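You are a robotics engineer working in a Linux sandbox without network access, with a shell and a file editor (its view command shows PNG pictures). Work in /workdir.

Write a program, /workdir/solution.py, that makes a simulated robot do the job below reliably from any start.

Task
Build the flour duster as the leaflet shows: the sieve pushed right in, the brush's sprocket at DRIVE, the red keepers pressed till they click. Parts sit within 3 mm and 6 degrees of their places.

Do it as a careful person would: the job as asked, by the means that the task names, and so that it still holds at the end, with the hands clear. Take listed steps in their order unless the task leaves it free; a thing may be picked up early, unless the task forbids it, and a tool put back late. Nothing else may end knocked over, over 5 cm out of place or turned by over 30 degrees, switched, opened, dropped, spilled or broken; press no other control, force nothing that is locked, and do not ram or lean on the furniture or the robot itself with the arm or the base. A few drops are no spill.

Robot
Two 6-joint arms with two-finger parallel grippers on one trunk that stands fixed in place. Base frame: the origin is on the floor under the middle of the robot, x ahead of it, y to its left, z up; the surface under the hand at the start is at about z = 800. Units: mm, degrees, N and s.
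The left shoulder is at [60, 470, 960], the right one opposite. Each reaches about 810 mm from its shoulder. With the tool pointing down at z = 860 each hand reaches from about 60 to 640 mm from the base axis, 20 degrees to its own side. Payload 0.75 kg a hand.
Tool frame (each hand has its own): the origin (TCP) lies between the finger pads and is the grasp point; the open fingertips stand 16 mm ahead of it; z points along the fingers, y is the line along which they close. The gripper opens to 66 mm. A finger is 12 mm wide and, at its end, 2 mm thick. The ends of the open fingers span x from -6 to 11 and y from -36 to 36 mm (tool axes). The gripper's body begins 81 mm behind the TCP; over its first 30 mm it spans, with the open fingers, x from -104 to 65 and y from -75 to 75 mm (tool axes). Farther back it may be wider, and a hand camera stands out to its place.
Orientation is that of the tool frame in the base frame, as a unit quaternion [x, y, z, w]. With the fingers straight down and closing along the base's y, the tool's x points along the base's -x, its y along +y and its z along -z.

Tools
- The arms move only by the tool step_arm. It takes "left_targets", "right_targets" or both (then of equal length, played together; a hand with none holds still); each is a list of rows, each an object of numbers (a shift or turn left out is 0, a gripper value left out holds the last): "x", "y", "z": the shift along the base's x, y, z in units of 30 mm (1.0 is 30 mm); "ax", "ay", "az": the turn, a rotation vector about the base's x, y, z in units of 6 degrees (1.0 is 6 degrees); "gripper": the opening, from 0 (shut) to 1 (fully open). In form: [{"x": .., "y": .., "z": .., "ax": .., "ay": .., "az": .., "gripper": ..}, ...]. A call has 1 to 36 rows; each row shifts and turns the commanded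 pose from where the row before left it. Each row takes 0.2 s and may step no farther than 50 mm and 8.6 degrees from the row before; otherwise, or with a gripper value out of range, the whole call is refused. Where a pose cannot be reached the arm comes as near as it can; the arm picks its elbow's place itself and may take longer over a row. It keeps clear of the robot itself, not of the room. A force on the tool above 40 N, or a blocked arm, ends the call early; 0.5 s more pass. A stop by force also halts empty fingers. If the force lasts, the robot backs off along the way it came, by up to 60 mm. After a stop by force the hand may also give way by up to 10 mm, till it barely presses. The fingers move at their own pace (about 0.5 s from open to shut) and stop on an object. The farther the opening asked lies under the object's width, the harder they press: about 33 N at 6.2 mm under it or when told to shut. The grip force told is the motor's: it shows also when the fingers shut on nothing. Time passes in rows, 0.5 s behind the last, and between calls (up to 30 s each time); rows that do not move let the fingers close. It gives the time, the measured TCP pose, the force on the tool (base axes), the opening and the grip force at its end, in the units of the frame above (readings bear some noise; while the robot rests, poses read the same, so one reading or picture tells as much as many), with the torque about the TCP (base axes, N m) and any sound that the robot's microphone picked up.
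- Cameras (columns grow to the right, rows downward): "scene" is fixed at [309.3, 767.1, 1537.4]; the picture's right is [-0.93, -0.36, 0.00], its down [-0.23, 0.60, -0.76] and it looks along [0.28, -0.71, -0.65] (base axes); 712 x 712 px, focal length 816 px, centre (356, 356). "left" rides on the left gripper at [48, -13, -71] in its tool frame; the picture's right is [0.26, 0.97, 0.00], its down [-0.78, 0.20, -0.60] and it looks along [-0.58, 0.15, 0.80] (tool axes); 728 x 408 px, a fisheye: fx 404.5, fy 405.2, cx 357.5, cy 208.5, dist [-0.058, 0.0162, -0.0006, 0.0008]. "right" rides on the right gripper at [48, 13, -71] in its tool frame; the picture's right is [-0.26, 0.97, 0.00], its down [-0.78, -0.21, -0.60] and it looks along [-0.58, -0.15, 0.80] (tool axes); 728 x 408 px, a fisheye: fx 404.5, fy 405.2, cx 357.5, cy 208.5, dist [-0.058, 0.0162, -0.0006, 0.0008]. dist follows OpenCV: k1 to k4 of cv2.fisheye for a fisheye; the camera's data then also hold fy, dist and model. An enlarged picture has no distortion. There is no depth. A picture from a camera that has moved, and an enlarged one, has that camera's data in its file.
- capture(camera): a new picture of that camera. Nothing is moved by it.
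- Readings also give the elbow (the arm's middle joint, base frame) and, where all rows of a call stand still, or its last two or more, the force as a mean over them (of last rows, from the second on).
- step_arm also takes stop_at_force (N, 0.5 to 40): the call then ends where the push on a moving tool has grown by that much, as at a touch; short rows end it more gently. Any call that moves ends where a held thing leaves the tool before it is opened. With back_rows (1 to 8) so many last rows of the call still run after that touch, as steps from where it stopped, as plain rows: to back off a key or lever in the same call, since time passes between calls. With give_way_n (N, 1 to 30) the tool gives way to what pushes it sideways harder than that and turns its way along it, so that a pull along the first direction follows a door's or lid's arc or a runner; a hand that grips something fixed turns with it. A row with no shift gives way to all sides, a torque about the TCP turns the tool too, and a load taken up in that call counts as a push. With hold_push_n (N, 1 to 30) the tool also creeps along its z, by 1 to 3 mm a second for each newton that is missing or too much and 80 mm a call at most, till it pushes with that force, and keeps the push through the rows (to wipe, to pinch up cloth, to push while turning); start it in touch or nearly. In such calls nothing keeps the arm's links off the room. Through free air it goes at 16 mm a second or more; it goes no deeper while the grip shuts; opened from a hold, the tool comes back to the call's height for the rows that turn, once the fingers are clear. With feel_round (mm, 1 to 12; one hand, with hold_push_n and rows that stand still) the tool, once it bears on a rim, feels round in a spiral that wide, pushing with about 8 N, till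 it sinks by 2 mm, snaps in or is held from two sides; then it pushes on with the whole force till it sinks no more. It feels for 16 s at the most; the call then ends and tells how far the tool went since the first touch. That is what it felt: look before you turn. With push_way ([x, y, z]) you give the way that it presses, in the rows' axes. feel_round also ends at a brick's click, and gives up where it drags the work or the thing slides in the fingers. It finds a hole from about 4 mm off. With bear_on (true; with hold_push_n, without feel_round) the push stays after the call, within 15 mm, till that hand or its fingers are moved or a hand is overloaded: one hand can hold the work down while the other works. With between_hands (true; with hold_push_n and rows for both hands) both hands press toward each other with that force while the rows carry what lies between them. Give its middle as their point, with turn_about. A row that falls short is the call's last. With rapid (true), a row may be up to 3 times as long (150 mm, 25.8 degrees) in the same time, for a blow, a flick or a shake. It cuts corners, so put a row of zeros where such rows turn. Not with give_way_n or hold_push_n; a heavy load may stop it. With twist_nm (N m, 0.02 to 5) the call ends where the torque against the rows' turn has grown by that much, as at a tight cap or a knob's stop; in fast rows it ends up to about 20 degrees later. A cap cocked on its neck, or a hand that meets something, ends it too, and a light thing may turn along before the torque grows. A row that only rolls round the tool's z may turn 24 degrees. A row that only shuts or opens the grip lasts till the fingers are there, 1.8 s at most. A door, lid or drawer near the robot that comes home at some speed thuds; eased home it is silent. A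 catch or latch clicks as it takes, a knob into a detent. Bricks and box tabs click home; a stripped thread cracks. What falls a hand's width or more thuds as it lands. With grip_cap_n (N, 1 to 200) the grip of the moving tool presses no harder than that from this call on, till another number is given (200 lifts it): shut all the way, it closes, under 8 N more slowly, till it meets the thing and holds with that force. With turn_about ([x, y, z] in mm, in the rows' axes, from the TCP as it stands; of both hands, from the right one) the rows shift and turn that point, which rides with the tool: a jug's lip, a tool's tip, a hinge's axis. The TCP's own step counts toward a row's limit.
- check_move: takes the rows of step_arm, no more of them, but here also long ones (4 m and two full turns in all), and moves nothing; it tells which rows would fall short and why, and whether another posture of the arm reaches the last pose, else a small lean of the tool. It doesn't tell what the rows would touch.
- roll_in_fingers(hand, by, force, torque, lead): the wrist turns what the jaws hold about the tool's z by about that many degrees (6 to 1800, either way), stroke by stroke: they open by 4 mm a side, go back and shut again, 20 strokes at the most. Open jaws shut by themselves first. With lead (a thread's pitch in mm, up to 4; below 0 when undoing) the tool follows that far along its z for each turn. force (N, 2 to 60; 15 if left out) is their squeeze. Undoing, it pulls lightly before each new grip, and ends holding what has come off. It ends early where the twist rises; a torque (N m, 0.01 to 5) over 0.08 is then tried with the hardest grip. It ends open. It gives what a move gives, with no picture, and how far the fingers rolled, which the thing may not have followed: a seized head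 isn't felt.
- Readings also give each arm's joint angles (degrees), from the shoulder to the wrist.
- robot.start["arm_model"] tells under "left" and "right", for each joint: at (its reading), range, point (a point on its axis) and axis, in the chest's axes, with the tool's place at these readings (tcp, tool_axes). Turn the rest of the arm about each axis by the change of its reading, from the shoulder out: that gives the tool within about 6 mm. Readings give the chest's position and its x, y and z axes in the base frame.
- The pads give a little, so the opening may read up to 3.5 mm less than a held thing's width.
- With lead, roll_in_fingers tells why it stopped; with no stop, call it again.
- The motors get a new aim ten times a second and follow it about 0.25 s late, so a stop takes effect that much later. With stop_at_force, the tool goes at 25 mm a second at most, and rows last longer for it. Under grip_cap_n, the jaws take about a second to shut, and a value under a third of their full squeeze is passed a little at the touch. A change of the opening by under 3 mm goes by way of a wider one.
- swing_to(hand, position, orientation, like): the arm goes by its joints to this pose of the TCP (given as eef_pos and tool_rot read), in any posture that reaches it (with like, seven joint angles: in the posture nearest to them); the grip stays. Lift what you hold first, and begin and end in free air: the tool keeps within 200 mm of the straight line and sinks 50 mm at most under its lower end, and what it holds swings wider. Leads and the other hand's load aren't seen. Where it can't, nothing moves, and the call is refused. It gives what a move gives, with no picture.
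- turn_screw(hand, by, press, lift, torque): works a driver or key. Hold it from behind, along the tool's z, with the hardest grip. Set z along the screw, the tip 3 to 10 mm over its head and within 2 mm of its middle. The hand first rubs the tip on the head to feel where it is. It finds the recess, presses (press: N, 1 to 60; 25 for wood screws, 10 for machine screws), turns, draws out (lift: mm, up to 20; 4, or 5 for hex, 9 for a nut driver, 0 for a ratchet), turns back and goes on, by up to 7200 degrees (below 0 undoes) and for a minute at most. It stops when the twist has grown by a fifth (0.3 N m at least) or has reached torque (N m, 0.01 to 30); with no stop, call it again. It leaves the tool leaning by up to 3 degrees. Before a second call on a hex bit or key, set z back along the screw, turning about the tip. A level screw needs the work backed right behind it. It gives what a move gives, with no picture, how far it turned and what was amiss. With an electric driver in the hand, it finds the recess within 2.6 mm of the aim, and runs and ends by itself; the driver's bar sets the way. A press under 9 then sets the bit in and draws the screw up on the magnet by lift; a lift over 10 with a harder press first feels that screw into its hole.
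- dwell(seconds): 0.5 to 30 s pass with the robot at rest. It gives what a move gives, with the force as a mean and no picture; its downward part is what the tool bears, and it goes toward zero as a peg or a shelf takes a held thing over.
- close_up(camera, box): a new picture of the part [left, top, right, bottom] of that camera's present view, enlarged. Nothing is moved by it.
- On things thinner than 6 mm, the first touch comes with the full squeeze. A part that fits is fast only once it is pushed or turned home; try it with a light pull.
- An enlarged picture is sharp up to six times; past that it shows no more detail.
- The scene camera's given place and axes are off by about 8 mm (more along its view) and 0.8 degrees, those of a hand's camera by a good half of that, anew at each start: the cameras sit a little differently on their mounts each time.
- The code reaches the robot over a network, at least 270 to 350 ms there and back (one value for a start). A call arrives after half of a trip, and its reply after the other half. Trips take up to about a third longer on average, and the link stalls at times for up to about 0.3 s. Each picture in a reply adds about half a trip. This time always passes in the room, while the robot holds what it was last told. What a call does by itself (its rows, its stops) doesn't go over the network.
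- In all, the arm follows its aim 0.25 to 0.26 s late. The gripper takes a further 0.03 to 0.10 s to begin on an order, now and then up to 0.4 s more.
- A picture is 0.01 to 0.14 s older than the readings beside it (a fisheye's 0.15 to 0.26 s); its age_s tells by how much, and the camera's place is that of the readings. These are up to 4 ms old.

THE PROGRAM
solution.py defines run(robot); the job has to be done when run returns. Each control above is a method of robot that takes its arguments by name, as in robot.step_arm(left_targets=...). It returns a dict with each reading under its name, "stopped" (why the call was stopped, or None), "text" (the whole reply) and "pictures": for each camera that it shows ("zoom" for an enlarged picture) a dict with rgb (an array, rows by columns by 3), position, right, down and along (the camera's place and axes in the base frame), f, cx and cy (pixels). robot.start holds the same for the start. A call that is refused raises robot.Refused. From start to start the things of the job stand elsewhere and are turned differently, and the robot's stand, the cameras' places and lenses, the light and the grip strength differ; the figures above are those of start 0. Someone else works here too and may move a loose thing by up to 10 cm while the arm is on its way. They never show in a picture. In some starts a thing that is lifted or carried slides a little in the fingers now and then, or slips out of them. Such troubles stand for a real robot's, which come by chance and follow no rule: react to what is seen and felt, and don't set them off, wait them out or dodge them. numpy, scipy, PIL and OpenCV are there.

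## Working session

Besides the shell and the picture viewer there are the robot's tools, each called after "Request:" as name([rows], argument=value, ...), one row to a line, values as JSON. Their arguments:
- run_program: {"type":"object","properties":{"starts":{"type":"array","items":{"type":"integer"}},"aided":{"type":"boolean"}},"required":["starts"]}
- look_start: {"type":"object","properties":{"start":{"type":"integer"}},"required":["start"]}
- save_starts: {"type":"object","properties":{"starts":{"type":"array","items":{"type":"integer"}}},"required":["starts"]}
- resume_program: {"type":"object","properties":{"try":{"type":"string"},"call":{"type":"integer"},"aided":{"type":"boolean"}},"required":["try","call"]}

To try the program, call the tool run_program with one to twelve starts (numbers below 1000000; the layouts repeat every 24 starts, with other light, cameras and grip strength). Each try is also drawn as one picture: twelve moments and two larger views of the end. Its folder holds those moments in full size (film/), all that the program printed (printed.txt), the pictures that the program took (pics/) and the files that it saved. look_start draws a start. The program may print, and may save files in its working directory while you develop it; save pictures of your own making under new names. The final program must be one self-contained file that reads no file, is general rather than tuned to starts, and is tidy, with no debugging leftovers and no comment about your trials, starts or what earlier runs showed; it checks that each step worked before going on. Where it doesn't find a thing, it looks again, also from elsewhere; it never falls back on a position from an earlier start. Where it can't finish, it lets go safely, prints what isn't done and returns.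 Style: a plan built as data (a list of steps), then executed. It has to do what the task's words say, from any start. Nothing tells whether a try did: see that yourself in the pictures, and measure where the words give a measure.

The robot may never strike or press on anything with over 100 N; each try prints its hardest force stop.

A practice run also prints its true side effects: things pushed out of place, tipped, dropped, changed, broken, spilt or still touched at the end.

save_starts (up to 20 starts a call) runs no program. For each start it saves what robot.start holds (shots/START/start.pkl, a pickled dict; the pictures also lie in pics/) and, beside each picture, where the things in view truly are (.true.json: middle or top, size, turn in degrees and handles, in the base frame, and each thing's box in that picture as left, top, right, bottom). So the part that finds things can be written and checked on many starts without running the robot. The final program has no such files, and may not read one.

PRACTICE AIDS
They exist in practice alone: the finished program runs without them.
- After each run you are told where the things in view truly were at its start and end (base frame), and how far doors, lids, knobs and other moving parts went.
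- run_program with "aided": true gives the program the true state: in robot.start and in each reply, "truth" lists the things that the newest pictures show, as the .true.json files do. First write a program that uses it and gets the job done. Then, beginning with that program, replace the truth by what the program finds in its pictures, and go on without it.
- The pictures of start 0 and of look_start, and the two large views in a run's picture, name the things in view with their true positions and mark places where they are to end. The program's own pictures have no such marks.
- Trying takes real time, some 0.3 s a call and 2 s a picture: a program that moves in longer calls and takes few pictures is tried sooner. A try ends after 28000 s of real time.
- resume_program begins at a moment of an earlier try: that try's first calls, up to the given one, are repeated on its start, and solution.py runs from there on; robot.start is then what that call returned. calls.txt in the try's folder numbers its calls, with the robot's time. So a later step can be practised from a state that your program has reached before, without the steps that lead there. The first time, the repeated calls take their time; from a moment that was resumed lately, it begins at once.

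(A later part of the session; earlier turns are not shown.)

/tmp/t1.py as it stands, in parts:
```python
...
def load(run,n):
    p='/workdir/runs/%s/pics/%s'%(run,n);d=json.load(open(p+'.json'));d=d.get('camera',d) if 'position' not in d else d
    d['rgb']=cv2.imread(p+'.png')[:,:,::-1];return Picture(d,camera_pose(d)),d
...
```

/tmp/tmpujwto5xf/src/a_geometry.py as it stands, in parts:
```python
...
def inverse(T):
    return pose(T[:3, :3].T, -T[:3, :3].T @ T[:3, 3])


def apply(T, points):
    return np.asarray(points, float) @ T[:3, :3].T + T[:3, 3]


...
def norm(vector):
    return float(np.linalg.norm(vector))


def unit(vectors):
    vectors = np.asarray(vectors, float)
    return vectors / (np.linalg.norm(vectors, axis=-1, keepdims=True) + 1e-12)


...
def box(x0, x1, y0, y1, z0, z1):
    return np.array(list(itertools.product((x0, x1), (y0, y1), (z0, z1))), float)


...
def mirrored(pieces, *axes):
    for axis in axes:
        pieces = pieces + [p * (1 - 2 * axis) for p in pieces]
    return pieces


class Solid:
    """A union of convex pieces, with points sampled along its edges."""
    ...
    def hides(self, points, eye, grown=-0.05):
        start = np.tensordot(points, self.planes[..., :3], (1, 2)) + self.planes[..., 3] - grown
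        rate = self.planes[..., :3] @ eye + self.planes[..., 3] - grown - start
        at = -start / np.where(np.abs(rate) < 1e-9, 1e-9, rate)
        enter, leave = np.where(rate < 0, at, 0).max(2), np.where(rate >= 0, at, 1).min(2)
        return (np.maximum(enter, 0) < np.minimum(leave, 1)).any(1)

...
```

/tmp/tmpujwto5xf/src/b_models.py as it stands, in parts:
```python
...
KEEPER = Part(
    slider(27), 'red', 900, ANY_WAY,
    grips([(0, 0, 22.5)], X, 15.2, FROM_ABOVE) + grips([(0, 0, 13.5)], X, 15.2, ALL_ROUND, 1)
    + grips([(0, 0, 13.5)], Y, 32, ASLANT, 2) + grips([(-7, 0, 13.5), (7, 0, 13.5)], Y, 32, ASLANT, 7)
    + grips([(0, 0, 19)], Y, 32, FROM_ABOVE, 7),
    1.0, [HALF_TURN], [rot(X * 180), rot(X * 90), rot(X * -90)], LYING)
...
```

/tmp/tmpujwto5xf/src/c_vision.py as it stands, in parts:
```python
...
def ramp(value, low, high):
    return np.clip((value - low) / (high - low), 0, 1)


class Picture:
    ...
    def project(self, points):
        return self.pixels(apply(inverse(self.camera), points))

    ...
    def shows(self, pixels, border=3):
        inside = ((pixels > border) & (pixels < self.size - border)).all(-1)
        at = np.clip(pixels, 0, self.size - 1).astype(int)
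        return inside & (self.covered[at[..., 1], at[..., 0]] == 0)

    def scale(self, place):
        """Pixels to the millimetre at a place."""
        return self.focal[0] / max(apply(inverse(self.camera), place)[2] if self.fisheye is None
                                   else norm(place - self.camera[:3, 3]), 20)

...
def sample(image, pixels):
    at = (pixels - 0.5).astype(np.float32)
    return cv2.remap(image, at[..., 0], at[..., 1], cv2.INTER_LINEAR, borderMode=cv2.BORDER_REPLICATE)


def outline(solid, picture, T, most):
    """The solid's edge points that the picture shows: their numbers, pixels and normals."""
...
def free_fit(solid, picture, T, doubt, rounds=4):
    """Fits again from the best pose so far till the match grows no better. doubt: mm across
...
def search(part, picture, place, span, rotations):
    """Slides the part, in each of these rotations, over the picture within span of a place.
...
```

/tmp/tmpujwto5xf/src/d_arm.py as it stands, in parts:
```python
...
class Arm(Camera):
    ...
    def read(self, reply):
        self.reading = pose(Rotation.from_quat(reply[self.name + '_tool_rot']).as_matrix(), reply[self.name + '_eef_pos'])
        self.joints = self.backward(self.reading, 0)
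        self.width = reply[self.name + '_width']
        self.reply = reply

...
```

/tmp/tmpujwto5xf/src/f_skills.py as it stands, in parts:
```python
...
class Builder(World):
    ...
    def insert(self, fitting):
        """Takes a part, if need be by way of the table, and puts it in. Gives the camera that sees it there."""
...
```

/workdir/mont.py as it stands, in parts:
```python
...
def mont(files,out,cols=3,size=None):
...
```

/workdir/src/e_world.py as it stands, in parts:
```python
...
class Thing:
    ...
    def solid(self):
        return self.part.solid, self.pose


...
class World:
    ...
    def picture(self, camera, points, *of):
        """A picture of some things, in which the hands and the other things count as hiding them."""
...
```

```bash
cd /workdir; grep -n -i "keeper" runs/044_start125/trace.txt | cut -c1-200 | head -70; ls runs/044_start125/fits | grep -i keeper; cat dev/off.py; cat mont.py
```

```text
31:[34 83s] spot keeper scene 1.47 (646.6 120.4 15.6 y-113.6 t90.3) err [-10.3   9.6   7.5] y37 tilt 90 1.5s
32:[35 83s] spot keeper scene 2.15 (543.8 260.8 9.9 y31.8 t0.3) err [-7.1  3.8  2.4] y-0 tilt 0 1.7s
170:[196 457s] == step 9 click in the keeper opposite DRIVE
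171:[199 468s] spot keeper left 2.20 (545.5 257.8 8.9 y32.0 t0.3) err [-5.4  0.7  1.4] y0 tilt 0 2.4s
172:[199 468s] take keeper left w15 pad [ 0.   0.  22.5] tilt 15 q [-20.  35.  82. -11.  52.  44.]
173:[201 473s] refine keeper edges 0.67 rating 2.11 (545.1 256.7 9.0 y32.2 t0.6) moved 1.2 0.5 err [-6.  -0.5  1.5] y0 tilt 0
178:[207 483s] insert keeper q [-42.  31.  79.  -2.  56.  11.]
180:[209 486s] hold keeper True 0.69 w14.1 moved [-0.6  1.  -0.7  0.4 -0.  -0.5] err [-6.3 -1.1  0.9] y-0 tilt 1
189:[220 506s] INSPECT keeper left 0.63 [ 0.1 -0.1  0.5  0.   0.1 -0. ] err [-6.1 -0.9  0.7] y0 tilt 0
192:[220 506s] == step 10 click in the keeper at DRIVE
193:[222 512s] spot keeper left 1.96 (639.2 136.2 8.8 y89.9 t90.1) err [-6.   1.   0.7] y69 tilt 90 1.9s
195:[222 512s] take keeper left w32 pad [ 0.   0.  13.5] tilt 37 q [-24.  60.  46. -31.  49.  56.]
196:[224 522s] refine keeper edges 0.56 rating 1.89 (639.5 134.8 8.9 y51.0 t90.0) moved 1.5 0.1 err [-5.6 -0.4  0.9] y30 tilt 90
201:[233 534s] set_down keeper (293.2 338.3 7.6 y60.0 t90.0) q [ -52.   15.  134.   43.   56. -145.]
202:[235 542s] hold keeper True 0.58 w31.1 moved [-1.7 -0.8 -0.5  0.8 -0.9 -0.3] err [-6.4  0.3  0.9] y-4 tilt 87
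205:[242 555s] spot keeper left 1.92 (307.7 361.4 7.9 y100.1 t90.2) err [-6.1 -0.2 -0.1] y41 tilt 90 1.7s
207:[242 555s] take keeper left w32 pad [ 0.   0.  13.5] tilt 45 q [ -56.   20.  132.   46.   62. -151.]
208:[244 564s] refine keeper edges 0.67 rating 2.10 (307.8 362.4 8.9 y62.3 t90.3) moved 1.3 0.2 err [-6.   0.7  0.8] y3 tilt 90
211:[248 571s] set_down keeper (300.0 350.0 0.0 y-165.0 t0.0) q [-12.  30. 110. -19.  82. -17.]
212:[250 576s] hold keeper True 0.48 w31.0 moved [-1.2 -0.2 -2.   0.1  0.1 -0.5] err [-5.5 -0.5 -0.7] y1 tilt 179
215:[257 587s] spot keeper left 1.93 (297.4 350.2 0.2 y14.4 t0.2)  2.4s
216:[257 587s] take keeper left w15 pad [ 0.   0.  22.5] tilt 8 q [-23.  -1. 141. -10.  36.  61.]
217:[259 593s] refine keeper edges 0.66 rating 2.00 (296.4 349.7 -0.4 y15.1 t0.6) moved 1.2 0.9 
220:[263 600s] insert keeper q [-63.  38.  65.   2.  70. -13.]
222:[265 604s] hold keeper True 0.63 w14.0 moved [-0.8  0.8 -0.2 -0.2 -0.2 -0.1] err [-5.2 -1.5 -0.6] y1 tilt 179
234:[289 647s] INSPECT keeper left 0.58 [-0.  -0.   0.7 -0.  -0.4  0.4] err [-5.7 -0.7  0.8] y1 tilt 180
238:[289 647s] take keeper left w15 pad [ 0.   0.  22.5] tilt 15 q [-64.  32.  76.   5.  58. -16.]
239:[291 652s] refine keeper edges 0.59 rating 1.73 (312.9 -14.5 60.5 y39.6 t0.2) moved 0.9 0.6 err [-5.2 -0.5  0. ] y1 tilt 180
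250:[306 673s] INSPECT keeper left 0.60 [-0.3 -0.9 -0.4  0.1  0.3  0.1] err [-5.6 -0.4 -0.2] y0 tilt 180
254:[306 673s] take keeper left w15 pad [ 0.   0.  22.5] tilt 15 q [-64.  32.  76.   4.  57. -15.]
255:[308 678s] refine keeper edges 0.67 rating 1.83 (312.7 -14.4 60.8 y39.6 t0.5) moved 0.6 0.8 err [-5.4 -0.5  0.3] y1 tilt 180
266:[324 700s] INSPECT keeper left 0.62 [-0.2 -0.7 -0.   0.1  0.7  0.2] err [-5.4 -0.8  0.1] y0 tilt 180
270:[324 700s] take keeper left w15 pad [ 0.   0.  22.5] tilt 15 q [-64.  32.  76.   4.  57. -15.]
271:[326 704s] refine keeper edges 0.67 rating 1.85 (312.6 -14.4 60.8 y39.6 t0.4) moved 0.5 0.8 err [-5.5 -0.5  0.3] y1 tilt 180
280:[339 723s] PRINT click in the keeper at DRIVE: the keeper does not sit in its place
281:[341 725s] PRINT Not done: click in the keeper at DRIVE
034_spot_keeper.jpg
034_spot_keeper.pkl
035_spot_keeper.jpg
035_spot_keeper.pkl
199_spot_keeper.jpg
199_spot_keeper.pkl
201_refine_keeper.jpg
201_refine_keeper.pkl
209_hold_keeper.jpg
209_hold_keeper.pkl
222_spot_keeper.jpg
222_spot_keeper.pkl
224_refine_keeper.jpg
224_refine_keeper.pkl
235_hold_keeper.jpg
235_hold_keeper.pkl
242_spot_keeper.jpg
242_spot_keeper.pkl
244_refine_keeper.jpg
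244_refine_keeper.pkl
250_hold_keeper.jpg
250_hold_keeper.pkl
257_spot_keeper.jpg
257_spot_keeper.pkl
259_refine_keeper.jpg
259_refine_keeper.pkl
265_hold_keeper.jpg
265_hold_keeper.pkl
291_refine_keeper.jpg
291_refine_keeper.pkl
308_refine_keeper.jpg
308_refine_keeper.pkl
326_refine_keeper.jpg
326_refine_keeper.pkl
"""offline: load a checkpoint with the current src"""
import os,sys,tempfile
d=tempfile.mkdtemp();os.chdir(d);sys.path.insert(0,'/workdir/dev')
from hooks import *
import hooks
def ck(run,i):
    S.robot=None;job,_=Un(open('/workdir/runs/%s/ck_%d.pkl'%(run,i),'rb')).load()
    for t in job.things: t.__dict__.setdefault('rested',[])
    return job
def ckr(run,i):
    job=ck(run,i)
    if int(run[:3])<29:
        st=pickle.load(open('/workdir/shots/%d/start.pkl'%(int(run.split('start')[1])%24),'rb'));job.room=table_in(job.scene.develop(st['pictures']['scene']))
    job.fence=[(STORES,job.room)]
    for arm in job.arms: arm.home=pose(aimed(0,0),(150,260*arm.sign,1060))
    job.waiting=[]
    for t in job.things: t.misses=collections.Counter()
    job.reserved=[(OUTLINE,job.trough.pose),(FOREGROUND,job.trough.pose)]
    return job
import sys,cv2,numpy as np
def mont(files,out,cols=3,size=None):
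    ims=[cv2.imread(f) if isinstance(f,str) else f for f in files]
    if size: ims=[cv2.resize(i,(size,int(i.shape[0]*size/i.shape[1])),interpolation=cv2.INTER_AREA) for i in ims]
    h=max(i.shape[0] for i in ims);w=max(i.shape[1] for i in ims)
    rows=(len(ims)+cols-1)//cols
    o=np.zeros((rows*h,cols*w,3),np.uint8)
    for k,i in enumerate(ims):
        o[k//cols*h:k//cols*h+i.shape[0],k%cols*w:k%cols*w+i.shape[1]]=i
    cv2.imwrite(out,o)
if __name__=='__main__':
    mont(sys.argv[4:],sys.argv[1],int(sys.argv[2]),int(sys.argv[3]) or None)
```

```bash
cd /workdir; cat > dev/t50.py <<'E'
import sys,pickle,cv2,numpy as np
sys.path.insert(0,'/workdir')
from mont import mont
ims=[]
for n in ['199_spot','222_spot','224_refine','242_spot','244_refine','250_hold','257_spot','259_refine','265_hold']:
    d=pickle.load(open('/workdir/runs/044_start125/fits/%s_keeper.pkl'%n,'rb'))
    im=cv2.imdecode(d['rgb'],1)[:,:,::-1];print(im.shape,d['focal'])
    ims.append(np.ascontiguousarray(im))
mont(ims,'/workdir/v/a.png',3,500)
E
python dev/t50.py
```

```text
(728, 728, 3) [1173.1 1173.1]
(728, 728, 3) [1133.2 1133.2]
(728, 728, 3) [1377.4 1377.4]
(728, 728, 3) [1136.3 1136.3]
(728, 728, 3) [1286.1 1286.1]
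(728, 728, 3) [864. 864.]
(728, 728, 3) [1139.5 1139.5]
(728, 728, 3) [1464. 1464.]
(728, 728, 3) [1050.6 1050.6]
```

View /workdir/v/a.png

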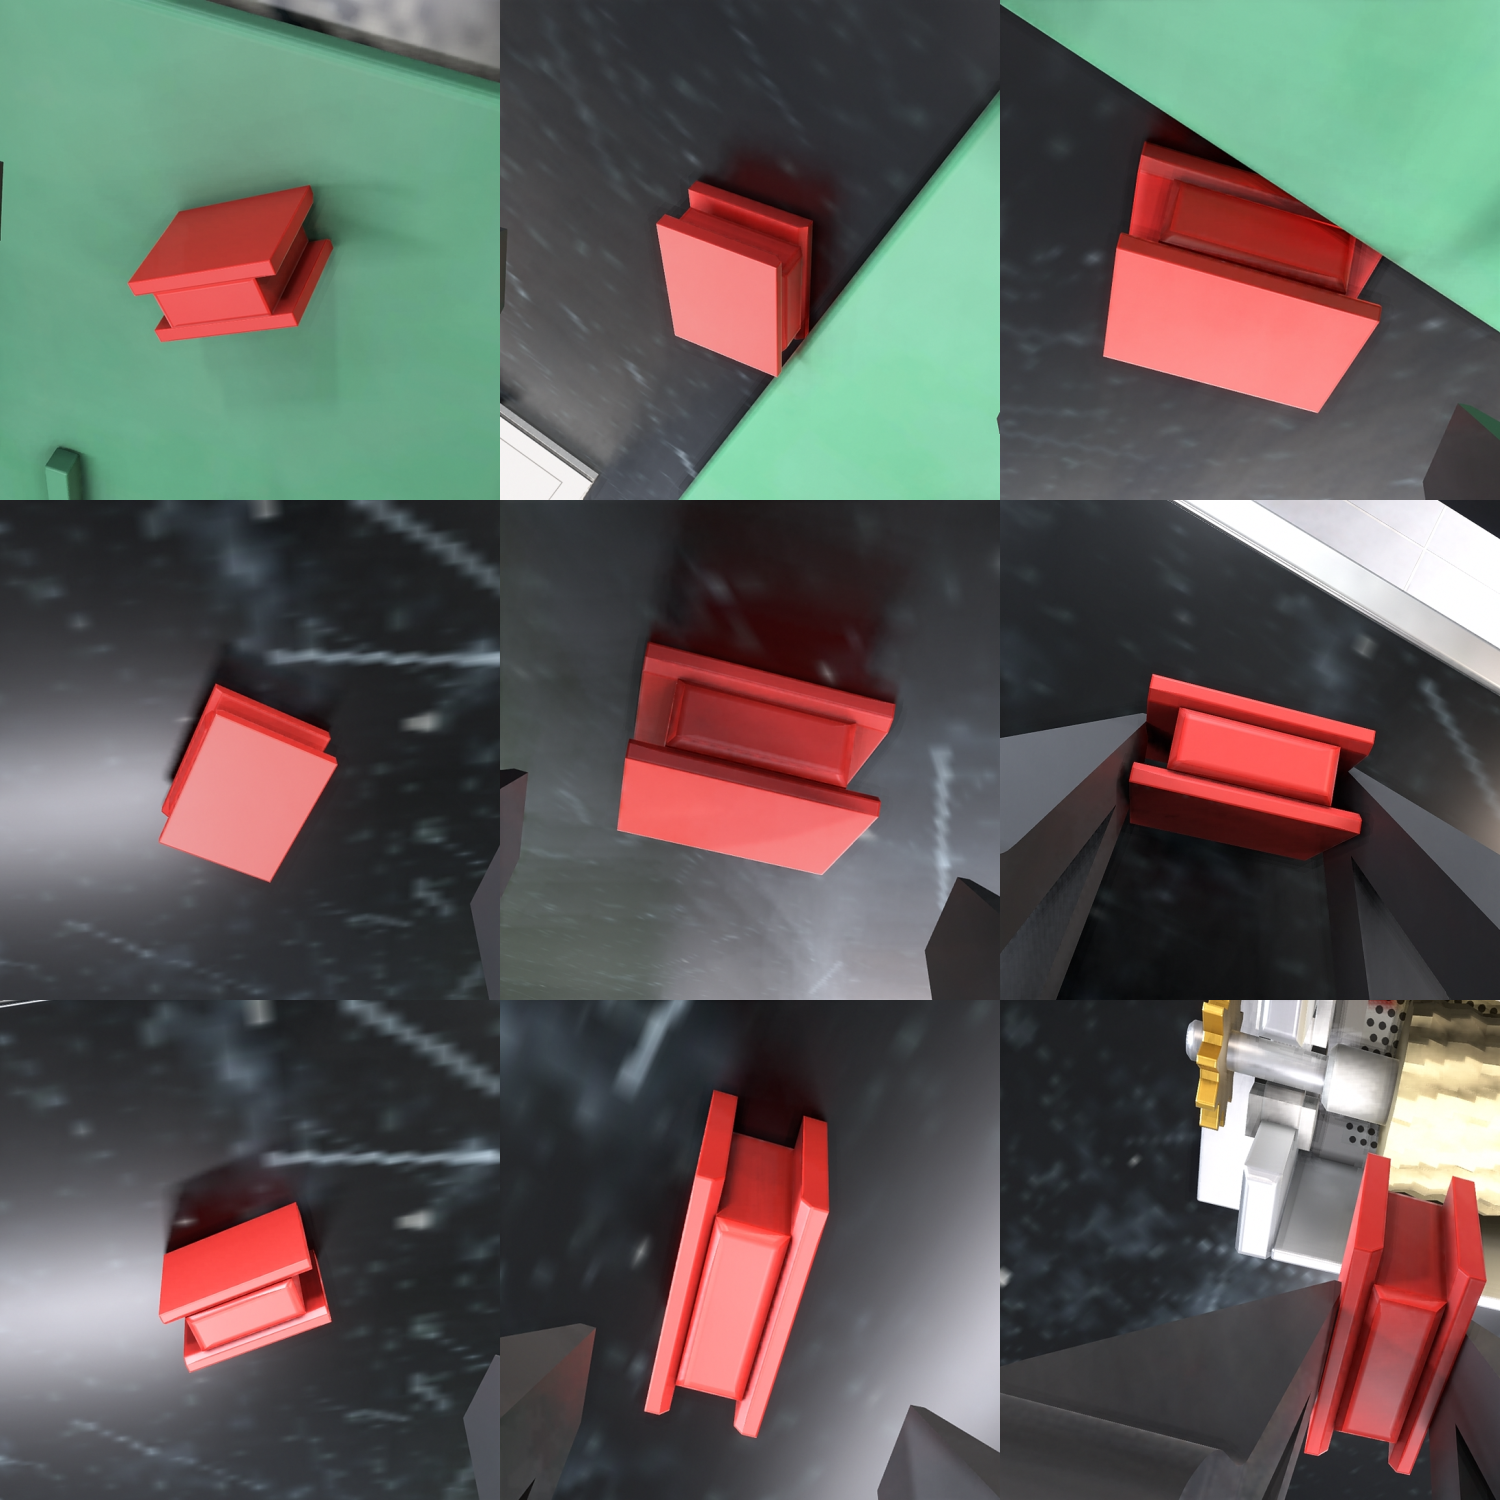

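```bash
cd /workdir; cat > dev/t50.py <<'E'
import sys,pickle,cv2,numpy as np
sys.path.insert(0,'/workdir')
from mont import mont
ims=[]
for n in ['201_refine','259_refine']:
    d=pickle.load(open('/workdir/runs/044_start125/fits/%s_keeper.pkl'%n,'rb'))
    im=cv2.imdecode(d['rgb'],1)[:,:,::-1];print(im.shape,d['focal'])
    ims.append(np.ascontiguousarray(im))
    ims.append(cv2.imread('/workdir/runs/044_start125/fits/%s_keeper.jpg'%n))
mont(ims,'/workdir/v/a.png',2,728)
E
python dev/t50.py; ls runs/*/fits/*keeper.pkl | wc -l; ls runs/*/fits/*bearing.pkl | wc -l; ls -d runs/*/fits | wc -l; df -h /workdir | tail -1
```

```text
(728, 728, 3) [1434.4 1434.4]
(728, 728, 3) [1464. 1464.]
579
1146
88
/dev/vda        252G   18G   64G  22% /
```

View /workdir/v/a.png

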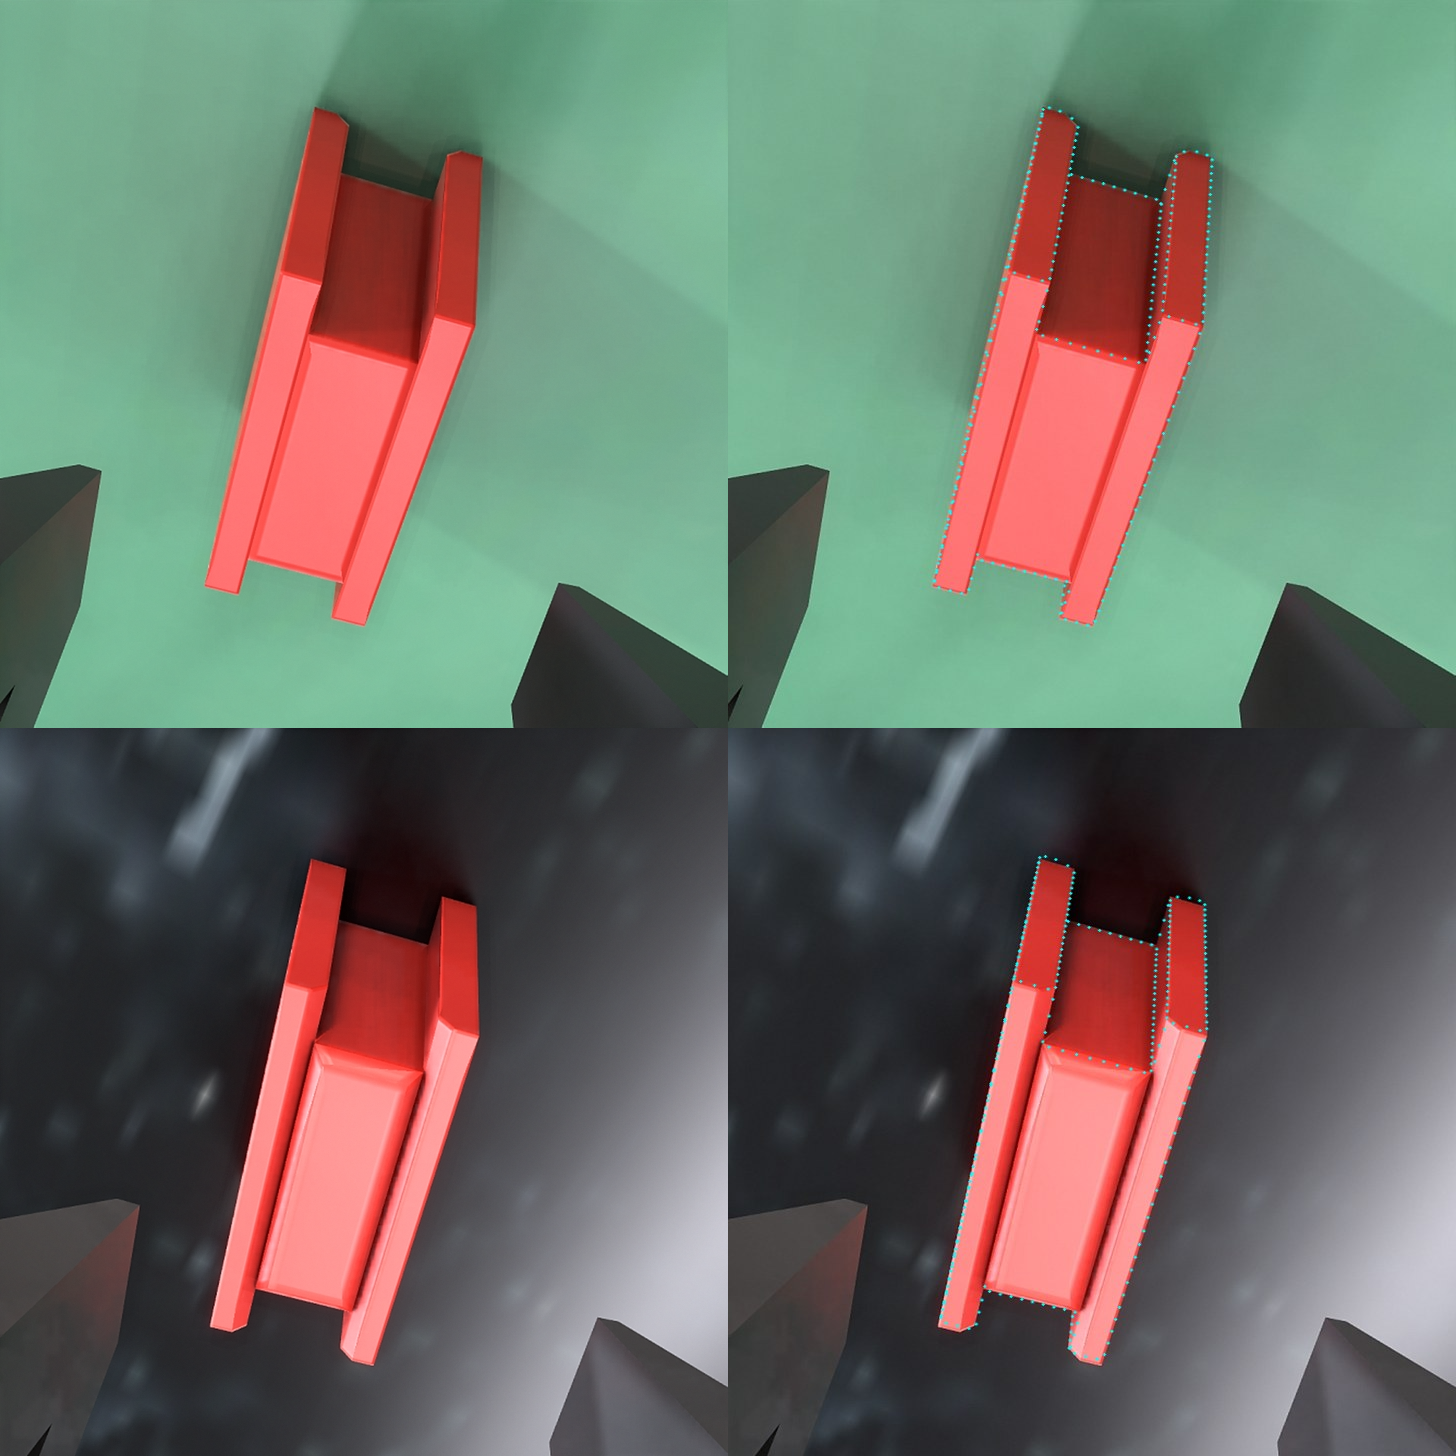

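```bash
cd /workdir; cat dev/fp.py; cat > dev/t51.py <<'E'
# collect keeper pictures with truth tilt
import glob,re,pickle,os
out=[]
for f in sorted(glob.glob('/workdir/runs/*/fits/*_keeper.pkl')):
    run=f.split('/')[3];n=int(os.path.basename(f)[:3]);tag=os.path.basename(f).split('_')[1]
    tr=open('/workdir/runs/%s/trace.txt'%run).read().split('\n')
    l=[x for x in tr if x.startswith('[%d '%n) and (' %s keeper'%tag) in x]
    if not l: continue
    l=l[-1];m=re.search(r'tilt (\d+)',l)
    out.append((f,run,n,tag,l,int(m.group(1)) if m else None))
pickle.dump(out,open('/workdir/dev/K.pkl','wb'))
import collections
print(collections.Counter((t,'scene' in l,None if k is None else round(k/45)*45) for _,_,_,t,l,k in out))
print(collections.Counter(r for _,r,_,t,l,k in out if k and k>40 and t=='refine'))
E
python dev/t51.py
```

```text
"""load a saved fit picture"""
import sys,pickle; sys.path.insert(0,'/workdir/src')
from f_skills import *
np.set_printoptions(precision=2,suppress=True,linewidth=200)
def load(f):
    d=pickle.load(open(f,'rb'))
    p=Picture(dict(rgb=cv2.imdecode(d['rgb'],1),f=d['focal'][0],fy=d['focal'][1],cx=d['centre'][0],cy=d['centre'][1],dist=d['fisheye'],model='fisheye' if d['fisheye'] is not None else None),d['camera'])
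    p.covered=cv2.imdecode(d['covered'],0);p.hiders=[(eval(n),T) for n,T in d['hiders']]
    return p,[(eval(n),T) for n,T in d['items']]
def draw(p,items,z=1):
    im=cv2.resize(p.rgb[:,:,::-1],None,fx=z,fy=z,interpolation=cv2.INTER_CUBIC).copy()
    for k,(solid,T) in enumerate(items):
        for a in outline(solid,p,T,700)[1]: cv2.circle(im,tuple(np.round((a*z-.5)*8).astype(int)),7,[(255,255,0),(0,0,255),(0,255,0)][k%3],-1,cv2.LINE_AA,3)
    return im
def vec(T): return np.r_[T[:3,3],rotvec(T)]
Counter({('spot', True, 0): 138, ('refine', False, 0): 137, ('hold', False, 0): 134, ('spot', False, 0): 130, ('spot', False, 90): 11, ('spot', True, 90): 9, ('refine', False, 90): 7, ('spot', True, 45): 4, ('refine', False, 180): 3, ('hold', False, 90): 2, ('hold', False, 180): 2, ('spot', False, None): 1, ('refine', False, None): 1})
Counter({'044_start125': 5, '028_start5': 2, '027_start22': 1, '028_start15': 1, '037_start39': 1})
```

```bash
cd /workdir; cat > dev/t52.py <<'E'
import sys;sys.path.insert(0,'/workdir/dev')
from fp import *
K=pickle.load(open('/workdir/dev/K.pkl','rb'))
PLAIN=Solid(mirrored([box(4.4,7.6,-16,16,0,27)],X)+[box(-4.4,4.4,-11.6,11.6,0,27)],'red',1.0)
FLIP=KEEPER.lookalikes[0]
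def nicks(picture,T):
    """share of void at the foot's corners"""
    eye=apply(inverse(T),picture.camera[:3,3])
    pts=np.array([(x*4.75,y,0.35) for x in (1,-1) for y in (-15.8,15.8)])
    ins=np.array([(x*6.4,y,1.6) for x in (1,-1) for y in (-15.8,15.8)])
    rgb=cv2.GaussianBlur(picture.rgb.astype(np.float32),(0,0),0.8)
    red=rgb[...,0]-rgb[...,1:].max(2)
    far=pts+unit(pts-eye)*60
    seen=~KEEPER.solid.hides(far,eye,0.05)
    for other,place in picture.hiders:
        seen&=~other.hides(apply(inverse(place)@T,pts),apply(inverse(place),picture.camera[:3,3]),0.5)
    px=picture.project(apply(T,pts));pi=picture.project(apply(T,ins))
    seen&=picture.shows(px)&picture.shows(pi)
    a=sample(red,px[None])[0];b=sample(red,pi[None])[0]
    return np.clip(a/np.maximum(b,20),0,1)[seen]
if __name__=='__main__':
  for f,run,n,tag,l,tilt in K:
    if 'scene' in l or tag not in sys.argv[1:]: continue
    p,items=load(f);T=items[0][1]
    T,e=free_fit(PLAIN,p,T,(0.5,1.5,1.5,1.5),2)
    a,b=nicks(p,T),nicks(p,T@FLIP)
    print(run,n,tag,tilt,'%.2f'%e,'%.1f'%p.scale(T[:3,3]),a,b,'%.2f'%((b-.5).sum()-(a-.5).sum()))
E
python dev/t52.py refine > /tmp/r.txt; awk '{print $NF, $0}' /tmp/r.txt | sort -n | cut -d' ' -f2- | head -40; wc -l /tmp/r.txt;  grep -v " refine 0 " /tmp/r.txt
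```

```text
044_start125 244 refine 90 0.67 9.5 [] [0. 0.] -1.00
044_start125 326 refine 180 0.68 10.4 [] [0.04 0.  ] -0.96
044_start125 308 refine 180 0.67 10.4 [] [0.05 0.  ] -0.95
044_start125 291 refine 180 0.59 10.4 [] [0.05] -0.45
025_start7 42 refine 0 0.75 9.8 [] [] 0.00
027_start22 190 refine 90 0.70 11.0 [] [] 0.00
028_start15 78 refine 90 0.65 9.9 [] [] 0.00
028_start7 42 refine 0 0.75 9.8 [] [] 0.00
037_start39 56 refine 90 0.75 9.7 [] [] 0.00
037_start44 185 refine 0 0.79 9.5 [] [] 0.00
037_start55 41 refine 0 0.67 10.0 [] [] 0.00
028_start5 293 refine 90 0.46 11.9 [0.81 0.02] [] 0.18
037_start47 227 refine 0 0.58 10.4 [0.91] [0.99 0.81] 0.39
030_start16 231 refine 0 0.56 10.3 [0.89] [0.99 0.8 ] 0.41
030_start7 355 refine 0 0.65 9.9 [] [0.96] 0.46
028_start15 346 refine 0 0.61 10.5 [] [0.97] 0.47
028_start11 358 refine 0 0.61 10.4 [] [0.98] 0.48
024_start13 369 refine 0 0.75 9.7 [] [1.] 0.50
028_start11 378 refine 0 0.68 9.7 [] [1.] 0.50
028_start5 312 refine 90 0.59 9.3 [] [1.] 0.50
030_start12 41 refine 0 0.70 10.0 [] [1.] 0.50
037_start37 253 refine 0 0.73 10.4 [1.] [1. 1.] 0.50
030_start17 180 refine 0 0.62 9.5 [0.57 0.59] [0.91 0.78] 0.53
037_start39 262 refine 0 0.66 9.8 [0.87 0.5 ] [1. 1.] 0.63
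033_start35 264 refine 0 0.57 9.9 [0.65 0.28] [0.97 0.61] 0.65
030_start7 244 refine 0 0.71 9.7 [0.67] [0.98 0.85] 0.66
037_start41 236 refine 0 0.71 9.7 [0.69] [0.97 0.89] 0.67
029_start4 287 refine 0 0.66 9.7 [0.81] [1. 1.] 0.69
044_start125 259 refine None 0.69 10.3 [] [0.81 0.89] 0.70
028_start7 253 refine 0 0.70 9.7 [0.6] [0.88 0.95] 0.73
031_start7 271 refine 0 0.70 9.6 [0.65] [0.97 0.91] 0.73
028_start7 225 refine 0 0.66 9.8 [0.76] [1. 1.] 0.74
044_start125 201 refine 0 0.66 10.4 [0.75] [1. 1.] 0.75
033_start30 217 refine 0 0.72 10.0 [0.73] [1. 1.] 0.77
031_start7 250 refine 0 0.67 10.0 [0.72] [1. 1.] 0.78
030_start7 223 refine 0 0.67 9.9 [0.71] [1. 1.] 0.79
037_start42 250 refine 0 0.74 10.2 [0.69] [1.   0.98] 0.79
025_start19 309 refine 0 0.70 10.2 [0.7] [1. 1.] 0.80
030_start16 261 refine 0 0.72 10.1 [0.7] [1. 1.] 0.80
028_start16 197 refine 0 0.74 10.0 [0.69] [1. 1.] 0.81
148 /tmp/r.txt
025_start3 166 refine 21 0.67 10.2 [0.58 0.37] [1. 1.] 1.05
027_start22 190 refine 90 0.70 11.0 [] [] 0.00
028_start15 78 refine 90 0.65 9.9 [] [] 0.00
028_start2 178 refine 21 0.66 10.4 [0. 0.] [0.98 1.  ] 1.98
028_start5 293 refine 90 0.46 11.9 [0.81 0.02] [] 0.18
028_start5 312 refine 90 0.59 9.3 [] [1.] 0.50
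031_start3 193 refine 21 0.67 10.2 [0.44 0.21] [1. 1.] 1.34
033_start26 322 refine 21 0.69 10.1 [0.6] [0.95 1.  ] 0.85
033_start27 199 refine 21 0.67 10.1 [0.38] [1. 1.] 1.12
037_start39 56 refine 90 0.75 9.7 [] [] 0.00
044_start125 224 refine 90 0.59 12.2 [0. 0.] [] 1.00
044_start125 244 refine 90 0.67 9.5 [] [0. 0.] -1.00
044_start125 259 refine None 0.69 10.3 [] [0.81 0.89] 0.70
044_start125 291 refine 180 0.59 10.4 [] [0.05] -0.45
044_start125 308 refine 180 0.67 10.4 [] [0.05 0.  ] -0.95
044_start125 326 refine 180 0.68 10.4 [] [0.04 0.  ] -0.96
```

```bash
cd /workdir; cat > dev/t53.py <<'E'
from t52 import *
sys.path.insert(0,'/workdir');from mont import mont
ims=[]
for name in ['044_start125/fits/201_refine','044_start125/fits/259_refine','044_start125/fits/308_refine']:
    p,items=load('/workdir/runs/%s_keeper.pkl'%name);T=items[0][1]
    T,e=free_fit(PLAIN,p,T,(0.5,1.5,1.5,1.5),2)
    z=4;im=cv2.resize(p.rgb[:,:,::-1],None,fx=z,fy=z,interpolation=cv2.INTER_CUBIC).copy()
    for a in outline(PLAIN,p,T,900)[1]: cv2.circle(im,tuple(np.round((a*z-.5)).astype(int)),2,(255,255,0),-1)
    eye=apply(inverse(T),p.camera[:3,3]);s=np.sign(eye[1]);print(eye)
    for y,zz in ((s,0.35),(-s,26.65)):
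        for x in (4.75,-4.75): cv2.circle(im,tuple(np.round(p.project(apply(T,(x,15.8*y,zz)))*z).astype(int)),4,(0,255,255),-1)
        c=(p.project(apply(T,(0,16*y,zz)))*z).astype(int)
        ims.append(im[max(c[1]-170,0):c[1]+170,c[0]-380:c[0]+380])
mont(ims,'/workdir/v/a.png',2,None)
E
cd dev; python t53.py
```

```text
[ -8.46  72.62 127.49]
[ -7.59  61.15 138.02]
[ -7.73  73.82 130.99]
```

View /workdir/v/a.png

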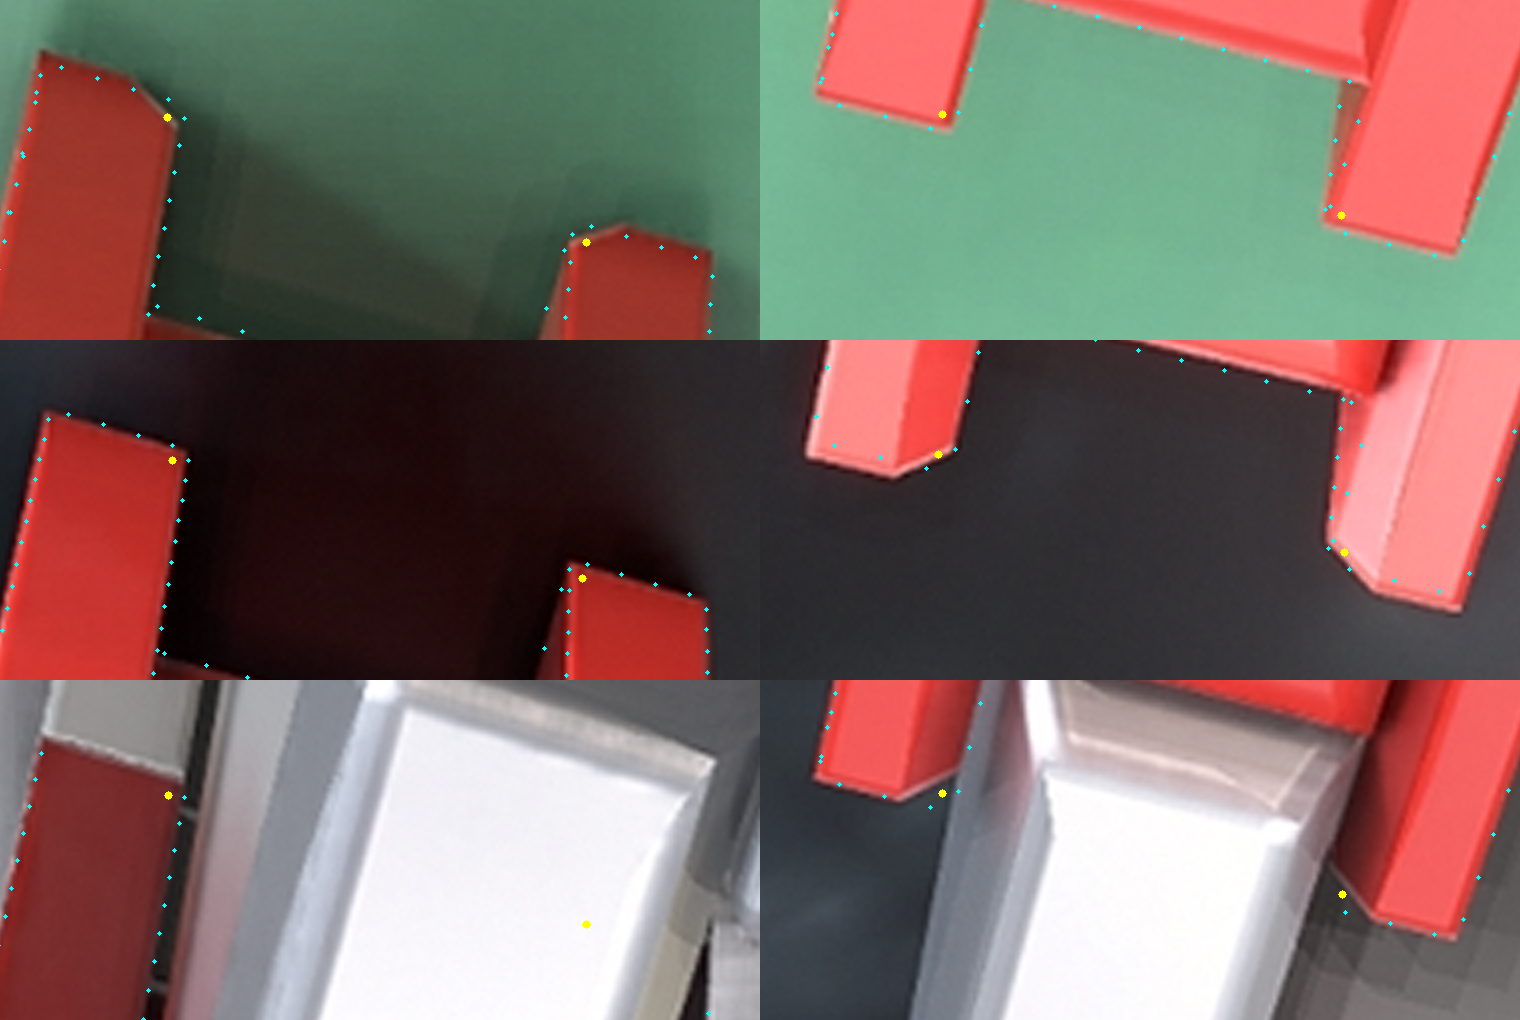

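```bash
cd /workdir; cat > dev/t52.py <<'E'
import sys;sys.path.insert(0,'/workdir/dev')
from fp import *
K=pickle.load(open('/workdir/dev/K.pkl','rb'))
FLIP=KEEPER.lookalikes[0]
def bevels(picture,T):
    eye=picture.camera[:3,3];out=[]
    rgb=picture.rgb.astype(np.float32)
    red=cv2.GaussianBlur(rgb[...,0]-rgb[...,1:].max(2),(0,0),0.8)
    for x,y in itertools.product((1,-1),(16,-16)):
        lines=apply(T,[[(x*a,y,z) for z in np.arange(-1.45,2.5,0.1)] for a in (4.95,6.6)])
        pts=lines[:,[10,17,-1]].reshape(-1,3)
        behind=apply(inverse(T),pts+unit(pts-eye)*60)[[0,1,3]]
        px=picture.project(lines)
        if KEEPER.solid.hides(behind,apply(inverse(T),eye)).any() or not picture.shows(px).all(): continue
        if any(o.hides(apply(inverse(S),pts),apply(inverse(S),eye),0.5).any() for o,S in picture.hiders): continue
        span=norm(px[0,0]-px[0,-1])
        tone=sample(red,px);full=tone[:,-6:].mean()
        if full<25 or span<SPAN: continue
        f=ramp(tone/full,0.35,0.65)
        if f[:,0].max()>0.3 or f[:,-1].min()<0.7: continue
        out.append((f[1]-f[0]).sum()*0.1)
    return np.array(out)
SPAN=8
if __name__=='__main__':
  for f,run,n,tag,l,tilt in K:
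    if 'scene' in l or tag not in sys.argv[1:]: continue
    p,items=load(f);T=items[0][1]
    a,b=bevels(p,T),bevels(p,T@FLIP)
    print(run,n,tag,tilt,'%.1f'%p.scale(T[:3,3]),a,b,'%.2f'%(np.clip(a-.45,-.45,.45).sum()-np.clip(b-.45,-.45,.45).sum()))
E
for t in refine spot hold; do python dev/t52.py $t > /tmp/$t.txt; awk '{print $NF, $0}' /tmp/$t.txt | sort -n | cut -d' ' -f2- | grep -v "\[\] \[\]" | head -14; echo none: $(grep -c "\[\] \[\]" /tmp/$t.txt) of $(wc -l < /tmp/$t.txt);  done; grep -v " \(refine\|spot\|hold\) [0-2] " /tmp/{refine,spot,hold}.txt | cut -d: -f2
```

```text
044_start125 259 refine None 10.3 [-0.05 -0.02] [0.65 0.94] -1.55
044_start125 244 refine 90 9.5 [] [0.49 1.55 1.43] -0.94
044_start125 308 refine 180 10.5 [] [1.04] -0.45
044_start125 326 refine 180 10.4 [] [1.02] -0.45
044_start125 224 refine 90 12.2 [-0.41  0.77  0.99] [] 0.32
028_start15 346 refine 0 10.5 [] [0.02] 0.43
028_start15 362 refine 0 9.7 [] [0.02] 0.43
028_start11 358 refine 0 10.5 [] [0.01] 0.44
028_start11 378 refine 0 9.7 [] [0.01] 0.44
024_start13 369 refine 0 9.7 [] [0.] 0.45
028_start5 293 refine 90 11.9 [1.22] [] 0.45
030_start7 355 refine 0 9.9 [] [0.] 0.45
030_start7 337 refine 0 10.0 [] [-0.    0.07] 0.83
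037_start44 185 refine 0 9.5 [] [0.02 0.04] 0.83
none: 1 of 148
044_start125 242 spot 90 6.5 [-0.04  0.05] [0.59] -0.99
044_start125 257 spot None 6.3 [] [1.1] -0.45
025_start19 43 spot 0 6.1 [] [ 0.69 -0.04] 0.21
031_start19 44 spot 0 6.2 [] [-0.06] 0.45
037_start55 334 spot 0 6.5 [0.01 1.71] [0.24 0.09] 0.57
028_start5 310 spot 90 6.5 [0.68] [-0.07] 0.68
028_start5 291 spot 90 7.0 [0.29 0.42] [-0.03  0.01] 0.70
037_start45 39 spot 0 6.6 [] [ 0.16 -0.01] 0.74
037_start55 39 spot 0 6.2 [] [ 0.16 -0.2 ] 0.74
031_start21 39 spot 0 6.6 [] [ 0.14 -0.01] 0.76
031_start9 224 spot 0 6.3 [] [-0.07  0.14] 0.76
030_start17 178 spot 0 6.6 [] [ 0.12 -0.04] 0.78
033_start33 237 spot 0 6.3 [] [-0.05  0.09] 0.81
037_start41 234 spot 0 6.6 [] [ 0.09 -0.01] 0.81
none: 0 of 142
044_start125 265 hold 179 9.5 [-0.    0.09] [0.8 1.1] -1.61
044_start125 250 hold 179 8.0 [] [0.82 0.97 0.92] -1.27
037_start55 47 hold 1 7.9 [] [-0.02] 0.45
033_start30 257 hold 0 7.8 [0.76 0.79] [] 0.65
037_start44 209 hold 1 9.9 [0.8  0.82] [] 0.72
044_start125 235 hold 87 9.7 [0.74 0.92] [] 0.74
028_start5 303 hold 86 10.3 [0.78 1.15] [] 0.78
033_start32 180 hold 1 9.8 [0.85 0.86] [] 0.80
037_start39 65 hold 1 7.9 [] [ 0.02 -0.05] 0.88
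037_start44 194 hold 1 7.4 [] [-0.03  0.02] 0.88
028_start5 318 hold 2 7.8 [] [ 0.01 -0.02] 0.89
025_start7 49 hold 2 8.0 [] [-0.08 -0.07] 0.90
028_start15 86 hold 1 7.9 [] [-0.04 -0.12] 0.90
028_start7 49 hold 2 7.9 [] [-0.08 -0.04] 0.90
none: 1 of 138
025_start3 166 refine 21 10.2 [0.8  0.86] [-0.    0.01] 1.64
027_start22 190 refine 90 11.0 [] [-0.1 -0. ] 0.90
028_start15 78 refine 90 9.9 [] [-0.05 -0.44 -0.05 -0.04] 1.80
028_start2 178 refine 21 10.5 [0.82 0.7 ] [-0.02  0.01] 1.51
028_start5 293 refine 90 11.9 [1.22] [] 0.45
028_start5 312 refine 90 9.3 [] [-0.02 -0.01] 0.90
031_start3 193 refine 21 10.2 [0.77 0.82] [0.01 0.01] 1.58
033_start26 322 refine 21 10.1 [0.81 0.92] [-0.  0.] 1.71
033_start27 199 refine 21 10.1 [0.81 0.88] [0.01 0.05] 1.63
037_start39 56 refine 90 9.7 [] [-0.06 -0.15 -0.   -0.17] 1.80
044_start125 224 refine 90 12.2 [-0.41  0.77  0.99] [] 0.32
044_start125 244 refine 90 9.5 [] [0.49 1.55 1.43] -0.94
044_start125 259 refine None 10.3 [-0.05 -0.02] [0.65 0.94] -1.55
044_start125 291 refine 180 10.5 [] [] 0.00
044_start125 308 refine 180 10.5 [] [1.04] -0.45
044_start125 326 refine 180 10.4 [] [1.02] -0.45
025_start15 53 spot 90 6.4 [0.17 0.8 ] [-0.08  0.07] 0.90
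025_start15 57 spot 90 6.5 [0.12 0.81] [-0.11  0.03] 0.90
025_start15 61 spot 90 6.4 [0.15 0.8 ] [-0.09  0.08] 0.87
025_start15 65 spot 90 6.5 [0.13 0.82] [-0.01  0.07] 0.88
025_start3 164 spot 21 6.5 [] [0.01 0.01] 0.88
027_start22 188 spot 90 6.4 [0.76 0.3 ] [-0.02  0.02] 1.04
028_start15 76 spot 90 6.5 [0.19 0.72] [-0.04  0.04] 0.87
028_start2 176 spot 21 6.1 [0.52 1.34] [-0.03  0.03] 1.39
028_start5 291 spot 90 7.0 [0.29 0.42] [-0.03  0.01] 0.70
028_start5 310 spot 90 6.5 [0.68] [-0.07] 0.68
031_start3 191 spot 21 6.5 [] [-0.  0.] 0.90
033_start26 320 spot 21 6.3 [0.98 0.97] [-0.    0.07] 1.73
033_start27 197 spot 21 6.5 [] [-0.01 -0.  ] 0.90
037_start39 54 spot 90 6.5 [0.18 0.75] [-0.1  0.1] 0.84
044_start125 222 spot 90 6.9 [1.04 0.34] [-0.03  0.01] 1.24
044_start125 242 spot 90 6.5 [-0.04  0.05] [0.59] -0.99
044_start125 257 spot None 6.3 [] [1.1] -0.45
023_start13 275 hold 3 10.7 [0.84 0.87] [0.02] 1.24
025_start3 174 hold 3 9.7 [0.85 0.75] [0.01] 1.15
028_start5 303 hold 86 10.3 [0.78 1.15] [] 0.78
030_start13 242 hold 3 10.4 [0.79 0.98] [-0.01  0.02] 1.67
030_start18 265 hold 3 9.2 [0.78 0.85] [ 0. -0.] 1.63
031_start23 188 hold 3 8.9 [0.81 0.79] [-0.01] 1.15
031_start7 50 hold 3 8.1 [0.66 0.92] [-0.02] 1.11
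031_start9 251 hold 3 10.4 [0.77 0.8 ] [0.02 0.  ] 1.55
033_start33 268 hold 3 9.5 [0.74 0.85] [-0.] 1.14
033_start35 270 hold 3 10.1 [0.72 0.87] [0.01] 1.13
037_start47 233 hold 3 10.3 [0.75 0.83] [0.02 0.  ] 1.57
044_start125 235 hold 87 9.7 [0.74 0.92] [] 0.74
044_start125 250 hold 179 8.0 [] [0.82 0.97 0.92] -1.27
044_start125 265 hold 179 9.5 [-0.    0.09] [0.8 1.1] -1.61
```

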